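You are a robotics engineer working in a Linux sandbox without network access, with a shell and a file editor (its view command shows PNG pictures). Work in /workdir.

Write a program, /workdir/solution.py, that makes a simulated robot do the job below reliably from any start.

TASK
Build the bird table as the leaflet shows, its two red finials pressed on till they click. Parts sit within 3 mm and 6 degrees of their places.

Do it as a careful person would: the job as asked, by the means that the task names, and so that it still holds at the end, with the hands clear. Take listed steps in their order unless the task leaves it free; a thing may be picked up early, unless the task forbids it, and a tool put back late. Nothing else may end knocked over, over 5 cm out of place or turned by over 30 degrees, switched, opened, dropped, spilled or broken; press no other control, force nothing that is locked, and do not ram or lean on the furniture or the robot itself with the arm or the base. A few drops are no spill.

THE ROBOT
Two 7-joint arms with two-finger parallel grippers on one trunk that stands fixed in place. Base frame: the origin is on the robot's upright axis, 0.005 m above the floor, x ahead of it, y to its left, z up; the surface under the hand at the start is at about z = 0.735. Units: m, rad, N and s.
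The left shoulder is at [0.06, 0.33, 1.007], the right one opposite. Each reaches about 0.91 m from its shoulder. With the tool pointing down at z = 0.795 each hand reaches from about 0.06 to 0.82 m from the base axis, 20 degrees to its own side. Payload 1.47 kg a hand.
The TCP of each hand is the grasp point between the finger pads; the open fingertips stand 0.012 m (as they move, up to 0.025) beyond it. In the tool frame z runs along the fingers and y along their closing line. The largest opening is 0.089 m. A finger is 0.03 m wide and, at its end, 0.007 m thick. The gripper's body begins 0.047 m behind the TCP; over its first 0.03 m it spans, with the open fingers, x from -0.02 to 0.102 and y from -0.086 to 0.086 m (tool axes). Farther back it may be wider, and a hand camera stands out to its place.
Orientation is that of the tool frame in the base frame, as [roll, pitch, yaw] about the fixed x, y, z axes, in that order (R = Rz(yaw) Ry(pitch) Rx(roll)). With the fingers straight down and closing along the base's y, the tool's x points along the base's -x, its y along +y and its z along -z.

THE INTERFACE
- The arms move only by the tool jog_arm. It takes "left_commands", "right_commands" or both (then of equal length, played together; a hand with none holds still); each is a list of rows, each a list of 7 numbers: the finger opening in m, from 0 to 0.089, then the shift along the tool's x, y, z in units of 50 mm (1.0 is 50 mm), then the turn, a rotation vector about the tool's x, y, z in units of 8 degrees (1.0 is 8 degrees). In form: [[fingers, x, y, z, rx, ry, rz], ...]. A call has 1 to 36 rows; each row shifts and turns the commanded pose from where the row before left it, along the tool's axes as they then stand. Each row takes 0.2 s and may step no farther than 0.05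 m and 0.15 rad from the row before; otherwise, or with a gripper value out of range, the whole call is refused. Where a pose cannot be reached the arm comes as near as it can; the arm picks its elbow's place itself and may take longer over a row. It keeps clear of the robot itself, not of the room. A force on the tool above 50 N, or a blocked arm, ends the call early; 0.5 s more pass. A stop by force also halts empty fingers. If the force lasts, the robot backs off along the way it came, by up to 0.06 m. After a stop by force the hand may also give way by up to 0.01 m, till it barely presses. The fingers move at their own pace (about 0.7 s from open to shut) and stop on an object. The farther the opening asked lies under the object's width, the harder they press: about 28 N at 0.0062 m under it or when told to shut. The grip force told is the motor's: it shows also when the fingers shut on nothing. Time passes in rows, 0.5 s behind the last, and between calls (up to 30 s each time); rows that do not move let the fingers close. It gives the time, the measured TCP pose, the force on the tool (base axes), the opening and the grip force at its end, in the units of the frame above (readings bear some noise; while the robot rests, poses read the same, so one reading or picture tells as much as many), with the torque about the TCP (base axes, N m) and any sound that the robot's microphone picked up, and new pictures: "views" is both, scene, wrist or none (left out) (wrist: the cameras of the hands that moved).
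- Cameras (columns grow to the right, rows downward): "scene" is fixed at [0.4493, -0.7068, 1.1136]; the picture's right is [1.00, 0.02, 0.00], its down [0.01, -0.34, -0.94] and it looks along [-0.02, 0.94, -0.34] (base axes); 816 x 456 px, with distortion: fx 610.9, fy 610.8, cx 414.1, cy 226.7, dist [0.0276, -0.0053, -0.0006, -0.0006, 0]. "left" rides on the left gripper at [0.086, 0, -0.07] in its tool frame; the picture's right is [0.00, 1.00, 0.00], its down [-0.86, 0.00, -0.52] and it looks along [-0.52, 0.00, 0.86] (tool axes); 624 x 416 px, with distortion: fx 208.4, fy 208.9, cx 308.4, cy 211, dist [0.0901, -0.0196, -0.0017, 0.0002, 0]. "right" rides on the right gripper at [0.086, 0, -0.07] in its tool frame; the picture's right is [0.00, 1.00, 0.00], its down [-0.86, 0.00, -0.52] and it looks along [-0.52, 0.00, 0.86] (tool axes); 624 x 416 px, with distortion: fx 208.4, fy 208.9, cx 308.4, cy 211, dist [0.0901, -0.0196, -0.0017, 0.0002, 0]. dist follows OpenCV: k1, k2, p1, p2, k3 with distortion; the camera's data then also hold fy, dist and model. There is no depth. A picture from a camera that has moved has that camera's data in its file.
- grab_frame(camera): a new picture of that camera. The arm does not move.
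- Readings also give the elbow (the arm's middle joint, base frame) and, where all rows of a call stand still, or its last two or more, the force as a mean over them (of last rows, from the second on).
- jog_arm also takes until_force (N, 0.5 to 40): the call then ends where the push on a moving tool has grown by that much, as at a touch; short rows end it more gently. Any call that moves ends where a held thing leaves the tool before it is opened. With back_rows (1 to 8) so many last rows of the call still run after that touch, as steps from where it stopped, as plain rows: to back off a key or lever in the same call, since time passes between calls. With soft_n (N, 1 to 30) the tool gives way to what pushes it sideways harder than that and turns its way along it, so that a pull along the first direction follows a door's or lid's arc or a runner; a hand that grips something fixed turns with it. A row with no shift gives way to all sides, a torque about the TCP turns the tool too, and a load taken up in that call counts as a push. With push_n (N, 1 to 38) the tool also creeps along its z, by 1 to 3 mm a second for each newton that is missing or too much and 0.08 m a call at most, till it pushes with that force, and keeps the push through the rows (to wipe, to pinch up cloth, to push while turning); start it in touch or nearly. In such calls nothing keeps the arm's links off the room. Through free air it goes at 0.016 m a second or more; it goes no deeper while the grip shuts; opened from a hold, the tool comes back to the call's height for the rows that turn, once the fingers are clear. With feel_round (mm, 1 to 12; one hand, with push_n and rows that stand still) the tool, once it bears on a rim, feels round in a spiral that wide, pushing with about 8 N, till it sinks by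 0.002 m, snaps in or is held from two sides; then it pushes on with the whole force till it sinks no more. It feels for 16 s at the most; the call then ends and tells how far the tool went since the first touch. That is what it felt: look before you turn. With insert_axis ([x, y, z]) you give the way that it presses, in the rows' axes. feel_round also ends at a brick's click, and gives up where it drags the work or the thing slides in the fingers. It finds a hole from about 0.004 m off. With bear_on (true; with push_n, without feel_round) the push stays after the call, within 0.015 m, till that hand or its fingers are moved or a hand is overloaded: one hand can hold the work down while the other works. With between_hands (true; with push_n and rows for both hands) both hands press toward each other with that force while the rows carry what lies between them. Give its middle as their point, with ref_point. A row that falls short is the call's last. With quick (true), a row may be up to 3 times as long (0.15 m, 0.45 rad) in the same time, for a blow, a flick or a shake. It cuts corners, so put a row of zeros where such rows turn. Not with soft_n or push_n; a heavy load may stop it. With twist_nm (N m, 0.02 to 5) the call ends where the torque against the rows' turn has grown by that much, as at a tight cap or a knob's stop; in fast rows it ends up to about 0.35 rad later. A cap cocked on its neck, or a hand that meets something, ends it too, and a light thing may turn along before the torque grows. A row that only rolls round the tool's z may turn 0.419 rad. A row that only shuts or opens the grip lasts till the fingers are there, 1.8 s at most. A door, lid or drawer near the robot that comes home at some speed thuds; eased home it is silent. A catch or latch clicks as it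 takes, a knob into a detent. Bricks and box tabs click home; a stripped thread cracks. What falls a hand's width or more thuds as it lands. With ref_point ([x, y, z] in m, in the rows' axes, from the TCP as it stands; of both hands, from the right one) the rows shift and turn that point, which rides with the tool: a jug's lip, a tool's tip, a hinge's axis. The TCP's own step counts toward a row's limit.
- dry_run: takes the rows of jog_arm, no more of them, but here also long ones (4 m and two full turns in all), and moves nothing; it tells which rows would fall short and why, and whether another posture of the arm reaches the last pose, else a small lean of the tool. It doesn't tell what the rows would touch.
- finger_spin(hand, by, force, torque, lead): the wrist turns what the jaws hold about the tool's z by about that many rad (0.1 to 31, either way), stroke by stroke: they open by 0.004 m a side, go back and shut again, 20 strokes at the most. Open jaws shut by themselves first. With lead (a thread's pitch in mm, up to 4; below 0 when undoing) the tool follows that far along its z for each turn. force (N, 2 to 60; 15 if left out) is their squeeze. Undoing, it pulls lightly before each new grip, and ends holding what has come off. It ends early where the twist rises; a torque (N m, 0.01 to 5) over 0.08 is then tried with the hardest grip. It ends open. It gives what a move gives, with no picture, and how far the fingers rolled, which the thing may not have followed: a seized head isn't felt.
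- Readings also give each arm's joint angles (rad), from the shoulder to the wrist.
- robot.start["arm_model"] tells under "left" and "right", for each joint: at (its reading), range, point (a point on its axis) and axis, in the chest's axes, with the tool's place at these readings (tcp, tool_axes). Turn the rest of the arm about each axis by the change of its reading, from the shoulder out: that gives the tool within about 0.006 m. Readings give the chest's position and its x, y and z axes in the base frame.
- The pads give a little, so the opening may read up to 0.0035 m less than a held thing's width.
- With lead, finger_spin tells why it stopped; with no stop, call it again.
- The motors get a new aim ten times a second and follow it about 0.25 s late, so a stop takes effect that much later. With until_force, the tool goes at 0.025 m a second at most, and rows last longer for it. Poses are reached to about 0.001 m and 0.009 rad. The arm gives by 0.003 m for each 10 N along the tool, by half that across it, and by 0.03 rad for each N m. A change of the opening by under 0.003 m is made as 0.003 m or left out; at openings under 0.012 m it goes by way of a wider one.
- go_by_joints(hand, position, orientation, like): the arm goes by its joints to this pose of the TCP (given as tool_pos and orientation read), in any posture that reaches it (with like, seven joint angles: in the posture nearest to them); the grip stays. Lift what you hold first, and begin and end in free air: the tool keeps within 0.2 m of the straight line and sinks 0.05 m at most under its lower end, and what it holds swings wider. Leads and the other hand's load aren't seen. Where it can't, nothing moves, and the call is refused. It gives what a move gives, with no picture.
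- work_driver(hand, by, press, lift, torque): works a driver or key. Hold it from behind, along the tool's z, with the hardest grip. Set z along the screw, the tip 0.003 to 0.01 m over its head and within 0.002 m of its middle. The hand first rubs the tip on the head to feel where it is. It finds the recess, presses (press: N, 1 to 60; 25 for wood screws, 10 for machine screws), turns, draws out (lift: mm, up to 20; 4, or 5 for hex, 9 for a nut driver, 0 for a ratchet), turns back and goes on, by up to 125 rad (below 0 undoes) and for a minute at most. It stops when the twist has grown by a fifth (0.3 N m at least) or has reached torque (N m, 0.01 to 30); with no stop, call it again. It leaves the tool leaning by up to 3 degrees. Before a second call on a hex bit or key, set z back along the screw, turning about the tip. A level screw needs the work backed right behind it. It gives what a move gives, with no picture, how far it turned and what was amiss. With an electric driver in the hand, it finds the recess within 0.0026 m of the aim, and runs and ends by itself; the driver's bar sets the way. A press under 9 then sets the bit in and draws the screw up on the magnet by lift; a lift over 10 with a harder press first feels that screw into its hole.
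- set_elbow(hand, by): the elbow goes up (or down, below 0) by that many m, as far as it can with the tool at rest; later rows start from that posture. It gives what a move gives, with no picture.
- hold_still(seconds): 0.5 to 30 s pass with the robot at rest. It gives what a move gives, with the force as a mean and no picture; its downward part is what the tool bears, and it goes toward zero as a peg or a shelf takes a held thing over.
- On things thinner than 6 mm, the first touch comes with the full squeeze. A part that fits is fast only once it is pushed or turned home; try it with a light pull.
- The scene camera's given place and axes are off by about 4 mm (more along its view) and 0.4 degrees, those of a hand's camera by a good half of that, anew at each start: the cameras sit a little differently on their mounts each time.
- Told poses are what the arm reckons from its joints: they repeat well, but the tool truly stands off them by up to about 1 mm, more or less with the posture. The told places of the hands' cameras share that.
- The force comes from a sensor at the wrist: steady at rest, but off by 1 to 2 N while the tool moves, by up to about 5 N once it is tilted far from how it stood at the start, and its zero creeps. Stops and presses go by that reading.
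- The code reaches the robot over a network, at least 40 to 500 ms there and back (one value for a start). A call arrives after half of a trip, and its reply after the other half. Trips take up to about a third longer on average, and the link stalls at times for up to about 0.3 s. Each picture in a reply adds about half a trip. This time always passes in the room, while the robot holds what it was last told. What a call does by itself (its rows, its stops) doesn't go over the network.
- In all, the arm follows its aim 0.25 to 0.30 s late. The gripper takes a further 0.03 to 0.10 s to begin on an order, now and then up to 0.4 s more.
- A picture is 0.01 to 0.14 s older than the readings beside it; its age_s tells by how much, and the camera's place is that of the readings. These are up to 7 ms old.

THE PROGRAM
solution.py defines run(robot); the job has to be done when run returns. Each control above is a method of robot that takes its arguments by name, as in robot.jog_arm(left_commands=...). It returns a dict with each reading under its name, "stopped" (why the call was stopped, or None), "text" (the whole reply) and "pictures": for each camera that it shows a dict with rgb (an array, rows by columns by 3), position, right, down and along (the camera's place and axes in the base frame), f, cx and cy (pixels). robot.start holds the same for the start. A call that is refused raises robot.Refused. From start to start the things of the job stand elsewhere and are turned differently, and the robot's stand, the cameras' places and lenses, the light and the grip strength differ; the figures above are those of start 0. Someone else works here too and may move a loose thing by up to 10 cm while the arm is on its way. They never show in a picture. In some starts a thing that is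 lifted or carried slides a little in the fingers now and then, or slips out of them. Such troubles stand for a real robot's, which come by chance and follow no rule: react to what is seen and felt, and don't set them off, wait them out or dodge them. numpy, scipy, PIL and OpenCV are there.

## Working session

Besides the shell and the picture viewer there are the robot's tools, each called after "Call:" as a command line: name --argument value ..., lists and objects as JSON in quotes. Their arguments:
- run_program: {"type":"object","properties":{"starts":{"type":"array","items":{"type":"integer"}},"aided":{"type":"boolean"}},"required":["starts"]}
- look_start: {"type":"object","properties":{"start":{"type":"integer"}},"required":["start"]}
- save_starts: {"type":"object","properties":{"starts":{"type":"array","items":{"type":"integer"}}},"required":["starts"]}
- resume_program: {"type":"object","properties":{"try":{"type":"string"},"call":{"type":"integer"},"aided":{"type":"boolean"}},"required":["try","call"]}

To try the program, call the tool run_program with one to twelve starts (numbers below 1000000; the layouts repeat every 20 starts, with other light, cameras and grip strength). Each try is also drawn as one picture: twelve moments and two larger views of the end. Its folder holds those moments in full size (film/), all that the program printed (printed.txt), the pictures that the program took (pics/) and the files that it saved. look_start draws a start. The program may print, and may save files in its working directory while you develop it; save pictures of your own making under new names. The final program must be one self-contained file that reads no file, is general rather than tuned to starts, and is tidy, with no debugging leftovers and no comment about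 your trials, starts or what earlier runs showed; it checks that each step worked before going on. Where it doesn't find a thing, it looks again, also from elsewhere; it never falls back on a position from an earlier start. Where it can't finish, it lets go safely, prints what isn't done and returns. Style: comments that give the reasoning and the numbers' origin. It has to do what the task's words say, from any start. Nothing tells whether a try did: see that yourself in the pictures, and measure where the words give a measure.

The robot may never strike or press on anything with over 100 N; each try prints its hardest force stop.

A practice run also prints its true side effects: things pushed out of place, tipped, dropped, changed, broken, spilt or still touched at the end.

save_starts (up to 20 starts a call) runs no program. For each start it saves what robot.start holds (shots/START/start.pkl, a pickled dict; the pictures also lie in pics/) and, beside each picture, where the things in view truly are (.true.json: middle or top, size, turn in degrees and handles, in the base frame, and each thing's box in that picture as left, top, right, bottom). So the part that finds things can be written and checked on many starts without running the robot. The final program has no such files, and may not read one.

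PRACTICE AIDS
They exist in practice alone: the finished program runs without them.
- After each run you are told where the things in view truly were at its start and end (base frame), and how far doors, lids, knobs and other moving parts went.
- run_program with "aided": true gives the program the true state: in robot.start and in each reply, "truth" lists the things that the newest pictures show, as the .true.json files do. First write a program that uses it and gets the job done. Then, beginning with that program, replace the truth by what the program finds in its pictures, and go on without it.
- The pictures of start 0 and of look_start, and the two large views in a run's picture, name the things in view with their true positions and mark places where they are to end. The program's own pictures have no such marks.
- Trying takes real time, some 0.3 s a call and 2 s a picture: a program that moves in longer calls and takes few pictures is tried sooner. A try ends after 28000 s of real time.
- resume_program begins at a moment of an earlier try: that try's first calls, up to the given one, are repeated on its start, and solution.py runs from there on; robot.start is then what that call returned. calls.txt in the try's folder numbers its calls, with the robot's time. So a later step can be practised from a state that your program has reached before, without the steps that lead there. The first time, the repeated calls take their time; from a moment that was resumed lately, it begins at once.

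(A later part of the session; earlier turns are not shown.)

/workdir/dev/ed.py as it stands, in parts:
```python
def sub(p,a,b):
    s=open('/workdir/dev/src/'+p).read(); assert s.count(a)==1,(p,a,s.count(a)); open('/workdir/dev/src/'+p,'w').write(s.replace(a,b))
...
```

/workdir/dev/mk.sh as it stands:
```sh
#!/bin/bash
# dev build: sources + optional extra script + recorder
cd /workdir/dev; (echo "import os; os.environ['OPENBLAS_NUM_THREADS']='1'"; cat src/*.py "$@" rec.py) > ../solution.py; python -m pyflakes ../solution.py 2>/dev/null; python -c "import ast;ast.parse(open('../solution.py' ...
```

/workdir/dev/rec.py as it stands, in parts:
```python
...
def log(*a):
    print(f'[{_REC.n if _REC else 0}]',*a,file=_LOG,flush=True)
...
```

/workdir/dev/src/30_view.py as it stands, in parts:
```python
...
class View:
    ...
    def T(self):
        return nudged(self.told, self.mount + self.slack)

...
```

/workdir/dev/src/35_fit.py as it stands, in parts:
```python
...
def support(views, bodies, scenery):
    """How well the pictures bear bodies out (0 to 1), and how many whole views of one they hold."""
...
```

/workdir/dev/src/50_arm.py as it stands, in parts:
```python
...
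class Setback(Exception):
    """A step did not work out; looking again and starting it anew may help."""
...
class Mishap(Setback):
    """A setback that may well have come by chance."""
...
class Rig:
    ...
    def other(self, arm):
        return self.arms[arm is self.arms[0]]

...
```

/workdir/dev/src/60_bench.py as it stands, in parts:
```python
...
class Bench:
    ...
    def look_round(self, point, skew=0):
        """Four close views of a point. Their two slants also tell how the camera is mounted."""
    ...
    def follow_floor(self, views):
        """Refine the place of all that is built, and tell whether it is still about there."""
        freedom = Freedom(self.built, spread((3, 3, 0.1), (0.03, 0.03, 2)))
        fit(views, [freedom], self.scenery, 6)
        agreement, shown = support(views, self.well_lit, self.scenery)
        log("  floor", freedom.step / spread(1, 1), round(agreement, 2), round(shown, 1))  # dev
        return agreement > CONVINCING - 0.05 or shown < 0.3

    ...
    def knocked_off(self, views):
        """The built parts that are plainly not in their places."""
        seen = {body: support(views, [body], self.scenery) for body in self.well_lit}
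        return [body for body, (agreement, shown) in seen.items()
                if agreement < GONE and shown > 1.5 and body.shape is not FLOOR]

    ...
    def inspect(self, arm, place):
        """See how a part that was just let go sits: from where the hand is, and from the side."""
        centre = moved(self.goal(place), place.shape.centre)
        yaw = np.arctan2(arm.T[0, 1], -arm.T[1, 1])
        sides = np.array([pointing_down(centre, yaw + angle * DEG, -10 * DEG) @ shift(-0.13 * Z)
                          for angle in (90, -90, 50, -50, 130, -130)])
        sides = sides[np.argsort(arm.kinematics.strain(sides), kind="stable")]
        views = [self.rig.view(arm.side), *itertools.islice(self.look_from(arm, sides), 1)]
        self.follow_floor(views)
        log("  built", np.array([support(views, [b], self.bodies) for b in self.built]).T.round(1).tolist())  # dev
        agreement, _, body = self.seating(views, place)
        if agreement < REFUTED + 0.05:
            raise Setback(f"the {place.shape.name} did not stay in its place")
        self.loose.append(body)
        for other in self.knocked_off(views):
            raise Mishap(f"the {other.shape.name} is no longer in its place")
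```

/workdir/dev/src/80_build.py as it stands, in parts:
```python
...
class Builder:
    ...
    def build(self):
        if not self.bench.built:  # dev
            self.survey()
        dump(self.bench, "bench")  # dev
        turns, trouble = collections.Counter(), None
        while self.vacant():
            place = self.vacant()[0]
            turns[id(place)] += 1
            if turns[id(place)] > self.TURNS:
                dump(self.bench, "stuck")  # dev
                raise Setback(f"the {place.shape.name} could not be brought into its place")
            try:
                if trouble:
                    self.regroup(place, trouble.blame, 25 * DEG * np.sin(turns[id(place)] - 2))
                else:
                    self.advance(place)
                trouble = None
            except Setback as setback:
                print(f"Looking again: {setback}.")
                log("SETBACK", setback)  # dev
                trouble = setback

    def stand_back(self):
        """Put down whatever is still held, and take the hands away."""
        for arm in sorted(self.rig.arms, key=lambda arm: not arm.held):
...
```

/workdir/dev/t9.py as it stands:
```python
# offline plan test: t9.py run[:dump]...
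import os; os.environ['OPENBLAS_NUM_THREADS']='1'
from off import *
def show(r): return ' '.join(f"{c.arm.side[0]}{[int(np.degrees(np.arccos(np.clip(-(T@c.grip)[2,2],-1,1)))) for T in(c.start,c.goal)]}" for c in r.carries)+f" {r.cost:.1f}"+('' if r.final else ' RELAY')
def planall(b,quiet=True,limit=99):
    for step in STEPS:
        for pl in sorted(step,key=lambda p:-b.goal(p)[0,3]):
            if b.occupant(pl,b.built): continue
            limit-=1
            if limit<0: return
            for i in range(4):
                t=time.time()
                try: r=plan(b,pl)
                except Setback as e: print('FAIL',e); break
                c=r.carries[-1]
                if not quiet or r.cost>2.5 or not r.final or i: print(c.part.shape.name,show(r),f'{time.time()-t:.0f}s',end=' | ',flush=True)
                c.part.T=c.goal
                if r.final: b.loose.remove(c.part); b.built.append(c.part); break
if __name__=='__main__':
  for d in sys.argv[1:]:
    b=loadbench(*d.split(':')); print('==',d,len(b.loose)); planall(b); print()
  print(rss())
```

```bash
cd /workdir/dev && cat src/50_arm.py
```

```text
# ----------------------------------------------------------------------------
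# The arms
# ----------------------------------------------------------------------------

CLEAR_HEIGHT = 1.07  # 7 cm over the leaflet, the tallest thing on the table
MOST_ROWS = 36       # that one call of jog_arm takes


class Setback(Exception):
    """A step did not work out; looking again and starting it anew may help."""

    blame = 3.0  # what is added to the cost of trying it in just the same way


class Mishap(Setback):
    """A setback that may well have come by chance."""

    blame = 0.6


class Kinematics:
    """One arm's geometry, from the robot's own model of it."""

    def __init__(self, start, side):
        model, chest = start["arm_model"][side], np.array(start["chest position"])
        self.zero = np.array(model["at"])
        self.low, self.high = np.transpose(model["range"])
        self.points, self.axes = model["point"] + chest, unit(np.array(model["axis"]))
        self.crosses = np.cross(np.eye(3), self.axes[:, None])  # for Rodrigues' formula
        rotation = Rotation.from_euler("xyz", start[side + "_orientation"]).as_matrix()
        self.tool = pose(rotation, model["tcp"] + chest)
        self.shoulder = self.points[0]
        self.sense = np.sign(self.axes[0, 2])  # the arms mirror each other

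    def chain(self, joints):
        """Tool poses, joint places and joint axes for rows of joint angles."""
        T = np.tile(np.eye(4), (len(joints), 1, 1))
        points, axes = np.zeros((2, len(joints), 7, 3))
        for i, angle in enumerate((joints - self.zero).T[..., None, None]):
            R = T[:, :3, :3]
            points[:, i], axes[:, i] = R @ self.points[i] + T[:, :3, 3], R @ self.axes[i]
            K = self.crosses[i]
            T[:, :3, :3] = R @ (np.eye(3) + np.sin(angle) * K + (1 - np.cos(angle)) * (K @ K))
            T[:, :3, 3] = points[:, i] - T[:, :3, :3] @ self.points[i]
        return T @ self.tool, points, axes

    def bearing(self, position):
        offset = position - self.shoulder
        return np.arctan2(offset[..., 1], offset[..., 0])

    def rough_postures(self, targets):
        joints = np.tile([0, 0.3, 0, 1.7, 0, 1.14, 0], (len(targets), 1))  # elbow up, tool down
        joints[:, 0] = self.sense * self.bearing(targets[:, :3, 3] - 0.2 * targets[:, :3, 2])
        roll = self.chain(joints)[0].transpose(0, 2, 1)[:, :3, :3] @ targets[:, :3, :3]
        joints[:, 6] = self.sense * np.arctan2(roll[:, 1, 0] - roll[:, 0, 1],
                                               roll[:, 0, 0] + roll[:, 1, 1])
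        return joints

    def postures(self, targets, near=None):
        """Joint angles for tool poses (elbow up, or near given ones), and which are in reach."""
        joints = self.rough_postures(targets) if near is None else np.tile(near, (len(targets), 1))
        for round_ in range(24):
            # The spare joint is spent on keeping the three rolling joints near their middles.
            pull = np.array([0, 0, 1, 0, 0.1, 0, 0.01]) * (2e-4 if round_ < 18 else 0)
            joints = np.clip(joints, self.low, self.high)
            tools, points, axes = self.chain(joints)
            twist = Rotation.from_matrix(targets[:, :3, :3] @ tools[:, :3, :3].transpose(0, 2, 1))
            error = np.hstack([targets[:, :3, 3] - tools[:, :3, 3], 0.3 * twist.as_rotvec()])
            J = np.concatenate([np.cross(axes, tools[:, None, :3, 3] - points), 0.3 * axes], 2)
            step = np.linalg.solve(J @ J.transpose(0, 2, 1) + np.diag(pull + 2e-4),
                                   J @ error[..., None] - (pull * joints)[..., None])[..., 0]
            joints = joints + step / np.maximum(1, np.abs(step).max(1, keepdims=True) / 0.4)
        # The arm is straight at an elbow reading of 0.4.
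        return np.clip(joints, self.low, self.high), (norm(error) < 0.5 * MM) & (joints[:, 3] > 0.6)

    def strain(self, targets):
        """A cost for each pose, growing as the arm stretches or a joint nears its stop."""
        joints, good = self.postures(targets)
        room = np.minimum(joints - self.low, self.high - joints).min(1)
        good &= (joints[:, 3] > 0.8) & (room > 0.2) & (np.abs(joints[:, 2]) < 0.7)
        cost = 3 * np.maximum(1.15 - joints[:, 3], 0) + 3 * np.maximum(0.5 - room, 0)
        return np.where(good, cost, np.inf)


class Arm:
    """One arm's readings and its plain moves."""

    def __init__(self, rig, side):
        self.rig, self.side = rig, side
        self.kinematics = Kinematics(rig.robot.start, side)
        self.mount = np.zeros(6)
        self.read(rig.robot.start)
        self.aim, self.jaws = self.T, WIDE_OPEN  # what the arm was last told
        self.held = self.carry = None            # its load, and the plan by which it took it
        self.failures = []                       # (tool pose, blame) of what went wrong
        # It waits outside its own shoulder, higher than anything on the table.
        self.outward = np.sign(self.kinematics.shoulder[1])
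        self.waiting_pose = pointing_down((0.33, 0.55 * self.outward, CLEAR_HEIGHT),
                                          -90 * DEG * self.outward)

    def read(self, reply):
        rotation = Rotation.from_euler("xyz", reply[self.side + "_orientation"]).as_matrix()
        self.T = pose(rotation, reply[self.side + "_tool_pos"])
        self.joints = np.array(reply[self.side + "_joint angles"])
        self.force = np.array(reply[self.side + "_wrist_force"])  # dev
        self.opening = reply[self.side + "_gripper_width"]

    def load_at(self, T):
        """The gripper and what it holds, as they would stand with the tool at T."""
        bodies = [Body(gripper_shape(round(self.opening / MM)), T)]
        return bodies + ([Body(self.held.shape, T @ self.held.T)] if self.held else [])

    def grips(self, width):
        return -3.5 * MM < self.opening - width < 2.5 * MM  # the pads give by up to 3.5 mm

    def check(self, amiss):
        """Raise if a move went wrong. The robot then aims at where the tool stands."""
        if amiss:
            self.rig.call("hold_still", seconds=1.5)  # emptied fingers shut, and what fell settles
            self.aim = self.T
        if self.held and self.opening < self.jaws + 1.5 * MM:
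            raise Mishap(f"the {self.held.shape.name} slipped out of the fingers")
        if amiss:
            raise Setback(f"the {self.side} arm fell short")

    def swing(self, target, joints, halvings=2):
        """Go by the joints, which also brings a drifted elbow back up.

        The robot refuses a wide arc or cuts across it, so that is done in halves.
        """
        start, middle, end = self.kinematics.chain(np.linspace(self.joints, joints, 3))[0]
        if not halvings or norm((middle - (start + end) / 2)[:3, 3]) < 0.1:
            try:
                reply = self.rig.call(
                    "go_by_joints", hand=self.side, position=target[:3, 3].tolist(),
                    orientation=Rotation.from_matrix(target[:3, :3]).as_euler("xyz").tolist(),
                    like=joints.tolist())
            except Setback:
                if not halvings:
                    raise
            else:
                self.aim = target
                self.check(reply["stopped"])
                return
        self.swing(middle, (self.joints + joints) / 2, halvings - 1)
        self.swing(target, joints, halvings - 1)

    def jog(self, steps, **options):
        rows = [[self.jaws, *map(float, step / spread(50, 8))] for step in steps]
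        return self.rig.call("jog_arm", **{self.side + "_commands": rows}, **options)

    def follow(self, poses):
        reply = self.jog([step_between(a, b) for a, b in zip([self.aim] + poses, poses)])
        self.aim = poses[-1]
        self.check(reply["stopped"] or "out of reach" in reply["text"]
                   or np.any(np.abs(step_between(self.aim, self.T)) > spread(6, 2)))

    def steps_to(self, target, pace):
        way = step_between(self.aim, target)
        count = int(min(max(norm(way[:3]) / pace, norm(way[3:]) / 0.1) + 1, MOST_ROWS))
        return stations(self.aim, target, count)[1:]

    def line(self, target, pace=25 * MM):
        """Go straight, pace m a row."""
        self.follow(self.steps_to(target, pace))

    def feel(self, target, pace, force):
        """Go straight till the push has grown by force (N), and tell whether it has."""
        start, poses = self.aim, self.steps_to(target, pace)
        reply = self.jog([step_between(a, b) for a, b in zip([start] + poses, poses)],
                         until_force=force)
        self.aim = target
        if reply["stopped"]:  # the robot then aims at the point of the line next to the tool
            way = step_between(start, target)
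            gone = step_between(start, self.T)[:3] @ way[:3] / (way[:3] @ way[:3] + 1e-12)
            self.aim = nudged(start, way * gone)
        self.check("out of reach" in reply["text"])
        return bool(reply["stopped"])

    def set_jaws(self, opening):
        opening = float(np.clip(opening, 0, WIDE_OPEN))
        if opening != self.jaws:
            self.jaws = opening
            self.jog([np.zeros(6)])


class Rig:
    """The robot: its two arms, its cameras and its microphone."""

    def __init__(self, robot):
        self.robot = robot
        self.arms = [Arm(self, "left"), Arm(self, "right")]
        self.mounts = {"scene": np.zeros(6), **{arm.side: arm.mount for arm in self.arms}}
        self.clicked = False

    def other(self, arm):
        return self.arms[arm is self.arms[0]]

    def call(self, control, **arguments):
        try:
            reply = getattr(self.robot, control)(**arguments)
        except self.robot.Refused as refusal:
            raise Setback(f"{control} was refused: {refusal}") from refusal
        for arm in self.arms:
            if arm.side + "_tool_pos" in reply:
                arm.read(reply)
        self.clicked |= any(sound in str(reply.get("heard")) for sound in ("click", "snap"))
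        return reply

    def view(self, camera):
        reply = self.call("grab_frame", camera=camera)
        grippers = [arm.load_at(arm.T)[0] for arm in self.arms]
        return View(reply["pictures"][camera], self.mounts[camera],
                    {arm: arm.T for arm in self.arms}, grippers)
```

```bash
cd /workdir/dev && ls -d /workdir/tmp; (timeout 550 python t9.py 018_start84 018_start86 018_start75 > /tmp/p1.txt 2>&1 & timeout 550 python t9.py 018_start78 018_start80 018_start85 > /tmp/p2.txt 2>&1; wait); cat /tmp/p1.txt /tmp/p2.txt
```

```text
/workdir/tmp
== 018_start84 20
wall plate l[15, 14] 4.0 1s | roof panel l[15, 12] 3.0 0s | ridge cap l[28, 29] 5.5 RELAY 4s | ridge cap l[0, 0] 1.1 0s | finial r[50, 45] 7.7 RELAY 32s | finial l[15, 14] 2.5 3s | finial r[2, 3] 11.8 RELAY 55s | finial l[48, 45] 6.6 RELAY 19s | finial l[0, 0] 1.5 1s | 
== 018_start86 20
finial r[29, 30] 4.1 20s | finial r[48, 44] 6.5 RELAY 28s | finial l[0, 0] 1.4 2s | 
== 018_start75 20
finial l[47, 45] 6.4 RELAY 14s | finial l[0, 0] 1.4 2s | finial r[46, 45] 6.5 RELAY 19s | finial l[0, 0] 1.4 1s | 
['192', '172', '124']
== 018_start78 20
finial l[51, 45] 7.2 RELAY 18s | finial l[0, 0] 1.4 2s | 
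== 018_start80 20
roof panel l[14, 13] 2.6 0s | finial l[49, 45] 6.5 RELAY 16s | finial l[0, 0] 1.4 1s | 
== 018_start85 20
finial l[30, 29] 4.1 8s | finial r[15, 14] 4.3 RELAY 8s | finial l[0, 0] 1.4 1s | 
['163', '139', '91']
```

```bash
cd /workdir/dev && cat ed.py ev.sh lg.sh && cat src/25_kit.py | sed -n 1,200p
```

```text
def sub(p,a,b):
    s=open('/workdir/dev/src/'+p).read(); assert s.count(a)==1,(p,a,s.count(a)); open('/workdir/dev/src/'+p,'w').write(s.replace(a,b))
def between(p,a,b,new):
    s=open('/workdir/dev/src/'+p).read(); i=s.index(a); j=s.index(b,i+1) if b else len(s); open('/workdir/dev/src/'+p,'w').write(s[:i]+new+s[j:])
#!/bin/bash
# ev.sh run : only the notable events
grep -E "PLAN|SLID|SETBACK|TAPS|REFUSED|STOPPED|HEARD|Error|touched|wall [0-9]|DROPPED|UPRIGHT|GAVE|FLOOR" /workdir/runs/$1/log.txt | tr -s ' ' | sed "s/\[ /[/g; s/ \]/]/g; s/\.0\([],]\)/\1/g; s/[',]//g" | cut -c1-${2:-130}
#!/bin/bash
# lg.sh run from to
awk -F'[][]' -v a=$2 -v b=$3 '$2>=a && $2<=b' /workdir/runs/$1/log.txt | tr -s ' ' | sed 's/\[ /[/g; s/ \]/]/g' | cut -c1-170
# ----------------------------------------------------------------------------
# The kit. Sizes are in mm, measured on the parts in close pictures.
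# A part's origin is the middle of the face it stands on when built, x along its length.
# ----------------------------------------------------------------------------

UPRIGHT = turn(X * 90 * DEG)   # for outlines drawn in x and z
HALF_TURN = turn(Z * 180 * DEG)
ROOF_PITCH = 28 * DEG
TRAY_HEIGHT = 11.1 * MM
CATCH = 3 * MM                 # a finial stands so high on its catch till it is pressed


def add_dowel(shape, height, frame):
    shape.turned([(3.45, 0), (3.45, height - 1.2), (2.5, height)], [2], frame)


def floor_shape():
    shape = Shape("floor", "wood").block(200, 150, 18)
    for side in (-1, 1):
        shape.hole((80 * side, 55, 18), 10).hole((80 * side, -55, 18), 10)
        shape.groove((0, 64 * side, 18), 124.4, 8.3).groove((89 * side, 0, 18), 8.3, 74.4)
    return shape.hole((-30, 0, 18), 49.7).hole((38, 0, 18), 7.8)


def gable_shape():
    outline = [(-70, 0), (70, 0), (70, 9.7), (7.3, 43), (7.3, 27.7),
               (-7.3, 27.7), (-7.3, 43), (-70, 9.7)]
    shape = Shape("gable", "wood", [Z])
    shape.prism(outline, 18, UPRIGHT, [(0, 1, 2, 4, 5, 7), (2, 3, 4), (5, 6, 7)])
    for side in (-1, 1):
        add_dowel(shape, 15, shift((49.6 * side, 0, 20.6)) @ turn(Y * side * ROOF_PITCH))
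        shape.hole((55 * side, 0, 0), 10.6, -Z)
    return shape


def ridge_shape():
    right = [(70.5, 0), (70.5, 6.1), (89.5, 6.1), (89.5, 0), (104, 0), (104, 30)]
    outline = right + [(-x, z) for x, z in right[::-1]]
    shape = Shape("ridge beam", "wood", [Z])
    shape.prism(outline, 14, UPRIGHT, [(0, 1, 10, 11), (2, 3, 4, 5), (6, 7, 8, 9), (2, 5, 6, 9)])
    for side in (-1, 1):
        add_dowel(shape, 23, shift((60 * side, 0, 30)))
    return shape


def drilled_board(name, colour, size, hole_x, diameter, flips=(X, Y, Z)):
    shape = Shape(name, colour, flips).block(*size)
    for x in (-hole_x, hole_x):
        shape.hole((x, 0, size[2]), diameter).hole((x, 0, 0), diameter, -Z)
    return shape


def panel_shape():
    shape = drilled_board("roof panel", "green", (216, 92, 8), 80, 8.1, flips=())
    for x in (-56, 0, 56):
        shape.block(13.6, 73.4, 11.8, (x, -9, 8))  # the battens run out at the eaves, -y
    return shape


def post_shape():
    lower = [(10, 0), (10, 15.5), (7.8, 19.5), (9.7, 23), (7.5, 28), (9.5, 41)]
    upper = [(radius, 90 - height) for radius, height in lower[::-1]]
    profile = [(3.8, -14), (5, -12.5), (5, 0)] + lower + upper + [(5, 90), (5, 114.5), (3.8, 116)]
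    return Shape("post", "wood", is_round=True).turned(profile, [0, 1, 3, 14, 17])


def small_parts_tray():
    shape = Shape("tray of small parts", "grey").block(329.6, 299.6, 11.1)
    shape.block(27.5, 27.5, 14, (40, -120, 11.1))  # the peg's stand
    for x, y, gap, length in [(-143, 72, 7.5, 74), (-100, 72, 7.5, 74), (-143, -65, 7.5, 44),
                              (-100, -65, 7.5, 44), (143, 36, 10.5, 104)]:
        for side in (-1, 1):
            shape.block(4, length, 5, (x + side * gap, y, 11.1))  # rails beside thin parts
    return shape


def roof_tray():
    shape = Shape("tray of roof parts", "grey").block(329.6, 299.6, 11.1)
    shape.block(240, 30, 15, (-15, -126, 11.1))  # the posts' rack
    return shape.block(48, 8, 6, (112, -46, 11.1)).block(48, 8, 6, (112, 114, 11.1))


def leaflet_shape():
    leaning = turn(X * 60 * DEG)
    return Shape("leaflet", "grey").prism([(-210, 0), (210, 0), (210, 305), (-210, 305)], 3, leaning)


FLOOR = floor_shape()
LONG_SLAT = Shape("long slat", "wood", [X, Y, Z]).block(123.6, 7.9, 29.9)
SHORT_SLAT = Shape("short slat", "wood", [X, Y, Z]).block(73.6, 7.9, 29.9)
DISH = Shape("seed dish", "blue", is_round=True).turned(
    [(23, 0), (23.8, 7.5), (26.85, 25.1), (26, 26.1)], [0, 2])
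PEG = Shape("apple peg", "wood", is_round=True).turned(
    [(2.6, -13), (3.7, -10), (3.7, 0), (7.95, 0.8), (7.95, 15.7), (5.2, 20.3), (4.9, 45.5),
     (1.9, 58)], [0, 3, 4, 7])
POST = post_shape()
BEAM = drilled_board("wall plate", "wood", (192, 18, 16), 80, 10.4)
GABLE = gable_shape()
RIDGE = ridge_shape()
PANEL = panel_shape()
CAP = drilled_board("ridge cap", "white", (215.6, 36, 12), 60, 8.1)
FINIAL = Shape("finial", "red", is_round=True).turned(
    [(8.8, 0.4), (8.8, 12.9), (5.2, 15)], [0, 1]).knob((0, 0, 23.2), 8.35)
BARE_TRAY = Shape("tray", "grey", [Z]).block(329.6, 299.6, 11.1)
TRAYS = {small_parts_tray(): (PEG, DISH, FINIAL), roof_tray(): (POST,)}  # with their landmarks
LEAFLET = leaflet_shape()


def holds_along(spots, y, z, axis, width):
    """Holds at spots along a bar, and at their mirror images. Off the middle it pivots sooner."""
    return [((x, y, z), axis, width, abs(x) / 30) for x in sorted({*spots, *np.negative(spots)})]


# Where a part may be held: a point that the pads cover, the line along which they close,
# the width there, and a cost. The holds along z are for parts that lie on their side.
HOLDS = {
    LONG_SLAT: holds_along((0, 45), 0, 24, Y, 7.9) + holds_along((0, 45), 2, 15, Z, 29.9),
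    SHORT_SLAT: holds_along((0, 25), 0, 24, Y, 7.9) + holds_along((0, 25), 2, 15, Z, 29.9),
    BEAM: holds_along((0, 45, 80), 0, 10.5, Y, 18) + holds_along((0, 45, 80), 3, 8, Z, 16),
    GABLE: (holds_along((0,), 0, 22, Y, 18) + holds_along((40,), 0, 14, Y, 18)
            + holds_along((0,), 4, 21.5, Z, 43) + holds_along((0,), 4, 21.5, -Z, 43)),
    RIDGE: (holds_along((0, 40, 90), 0, 22, Y, 14)
            + holds_along((0, 35), 3, 15, Z, 30) + holds_along((0, 35), 3, 15, -Z, 30)),
    PANEL: holds_along((0, 56), 0, 15.3, X, 13.6) + holds_along((0, 56), 0, 15.3, -X, 13.6),
    CAP: holds_along((0, 40, 85), 0, 7.3, Y, 36) + holds_along((0, 45), 12, 6, Z, 12),
    DISH: [((0, 0, 23), Y, 53.6, 0), ((0, 0, 8), Y, 50.5, 9)],  # the second when upside down
    PEG: [((0, 0, 11), Y, 16, 0), ((0, 0, 38), Y, 9.9, 1)],
    POST: [((0, 0, 80), Y, 20, 0), ((0, 0, 104), Y, 10, 2), ((0, 0, 10), Y, 20, 3)],
    FINIAL: [((0, 0, 7.5), Y, 17.8, 0), ((0, 0, 23.2), Y, 16.8, 2),
             ((0, 0, 16), Z, 31.3, 3), ((0, 0, 16), -Z, 31.3, 3)],
}
CANNOT_STAND = (PEG, POST)  # their tenons are too narrow a foot

# A place in the bird table: the part's pose in the floor's frame, how far it is let in
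# along its own z, and the kind of part that takes it.
Place = collections.namedtuple("Place", "shape T depth mate")


def places(shape, at, depth, mate, turned=pose(), paired=True):
    """A place, with its like half a turn round the floor."""
    first = shift(np.multiply(at, MM)) @ turned
    return [Place(shape, T, depth * MM, mate) for T in [first, HALF_TURN @ first][:1 + paired]]


CROSSWISE = turn(Z * 90 * DEG)
STEPS = [  # in the leaflet's order
    places(SHORT_SLAT, (89, 0, 10), 8, FLOOR, CROSSWISE),
    places(LONG_SLAT, (0, 64, 10), 8, FLOOR),
    places(PEG, (38, 0, 18), 13, FLOOR, paired=False),
    places(DISH, (-30, 0, 12), 6, FLOOR, paired=False),
    places(POST, (80, 55, 18), 14, FLOOR) + places(POST, (80, -55, 18), 14, FLOOR),
    places(BEAM, (0, 55, 108), 26, POST),
    places(GABLE, (80, 0, 124), 10, POST, CROSSWISE),
    places(RIDGE, (0, 0, 145.8), 21, GABLE, paired=False),
    places(PANEL, (0, -49.6, 144.6), 15, GABLE, turn(X * ROOF_PITCH)),
    places(CAP, (0, 0, 175.8), 23, RIDGE, paired=False),
    places(FINIAL, (60, 0, 187.8), 11, RIDGE),
]
PLACES = [place for step in STEPS for place in step]


# ----------------------------------------------------------------------------
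# The gripper
# ----------------------------------------------------------------------------

WIDE_OPEN = 0.089


def fingertip(opening):
    """How far the fingertips stand beyond the TCP: each finger swings on a 55 mm link."""
    return 0.0255 - 0.055 + np.sqrt(0.055 ** 2 - (opening / 2 - 0.009) ** 2)


def housing_shape():
    shape = Shape("gripper", "black")
    shape.prism([(-40, -150), (40, -150), (21, -47), (-21, -47)], 104, UPRIGHT)    # motor case
    shape.prism([(-56, -115), (-28, -115), (-28, -74), (-56, -74)], 36, UPRIGHT)   # plug
    shape.turned([(125, -310), (125, -195), (50, -194), (50, -150)], [])           # wrist
    return shape.prism([(34, -125), (88, -98), (105, -79), (92, -62), (72, -72), (34, -110)],
                       32, UPRIGHT)                                                # camera


@functools.lru_cache(maxsize=None)
def gripper_shape(opening_mm):
    shape = housing_shape()
    pad, tip = opening_mm / 2, fingertip(opening_mm * MM) / MM
    for frame in (turn(Z * 90 * DEG) @ UPRIGHT, turn(Z * -90 * DEG) @ UPRIGHT):
        for outline, width in [([(0, -41), (7, -41), (7, 0), (0, 0)], 30),         # pad
                               ([(7, -41), (13, -41), (13, -8), (7, -8)], 15),     # its backing
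                               ([(0, -60), (30, -78), (42, -72), (17, -36), (0, -36)], 28)]:
            shape.prism(np.add(outline, (pad, tip)), width, frame)
    return shape


HOUSING = housing_shape()
```

```bash
cd /workdir/dev && cat > /tmp/e5.py <<'EOF'
import sys; sys.path.insert(0,'/workdir/dev')
from ed import *
sub('60_bench.py','''            raise Mishap(f"the {other.shape.name} is no longer in its place")
''','''            raise Mishap(f"the {other.shape.name} is no longer in its place")

    def check_over(self):
        """Look round the finished bird table, whose roof has had to bear the pressing."""
        views = self.look_round(np.mean([body.centre for body in self.well_lit], 0))
        self.follow_floor(views)
        log("  FINAL", np.array([support(views, [b], self.bodies) for b in self.built]).T.round(1).tolist())  # dev
        for body in self.knocked_off(views):
            self.built.remove(body)
            raise Setback(f"the {body.shape.name} is no longer in its place")
''')
sub('80_build.py','''                trouble = setback

''','''                trouble = setback
        self.bench.check_over()

''')
EOF
python /tmp/e5.py && ./mk.sh; df -h /workdir | tail -1; du -sh ../runs; free -m
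```

```text
/dev/vda        252G  3.8G   78G   5% /
2.3G	../runs
               total        used        free      shared  buff/cache   available
Mem:            3984         322        3722          13         127        3661
Swap:              0           0           0
```

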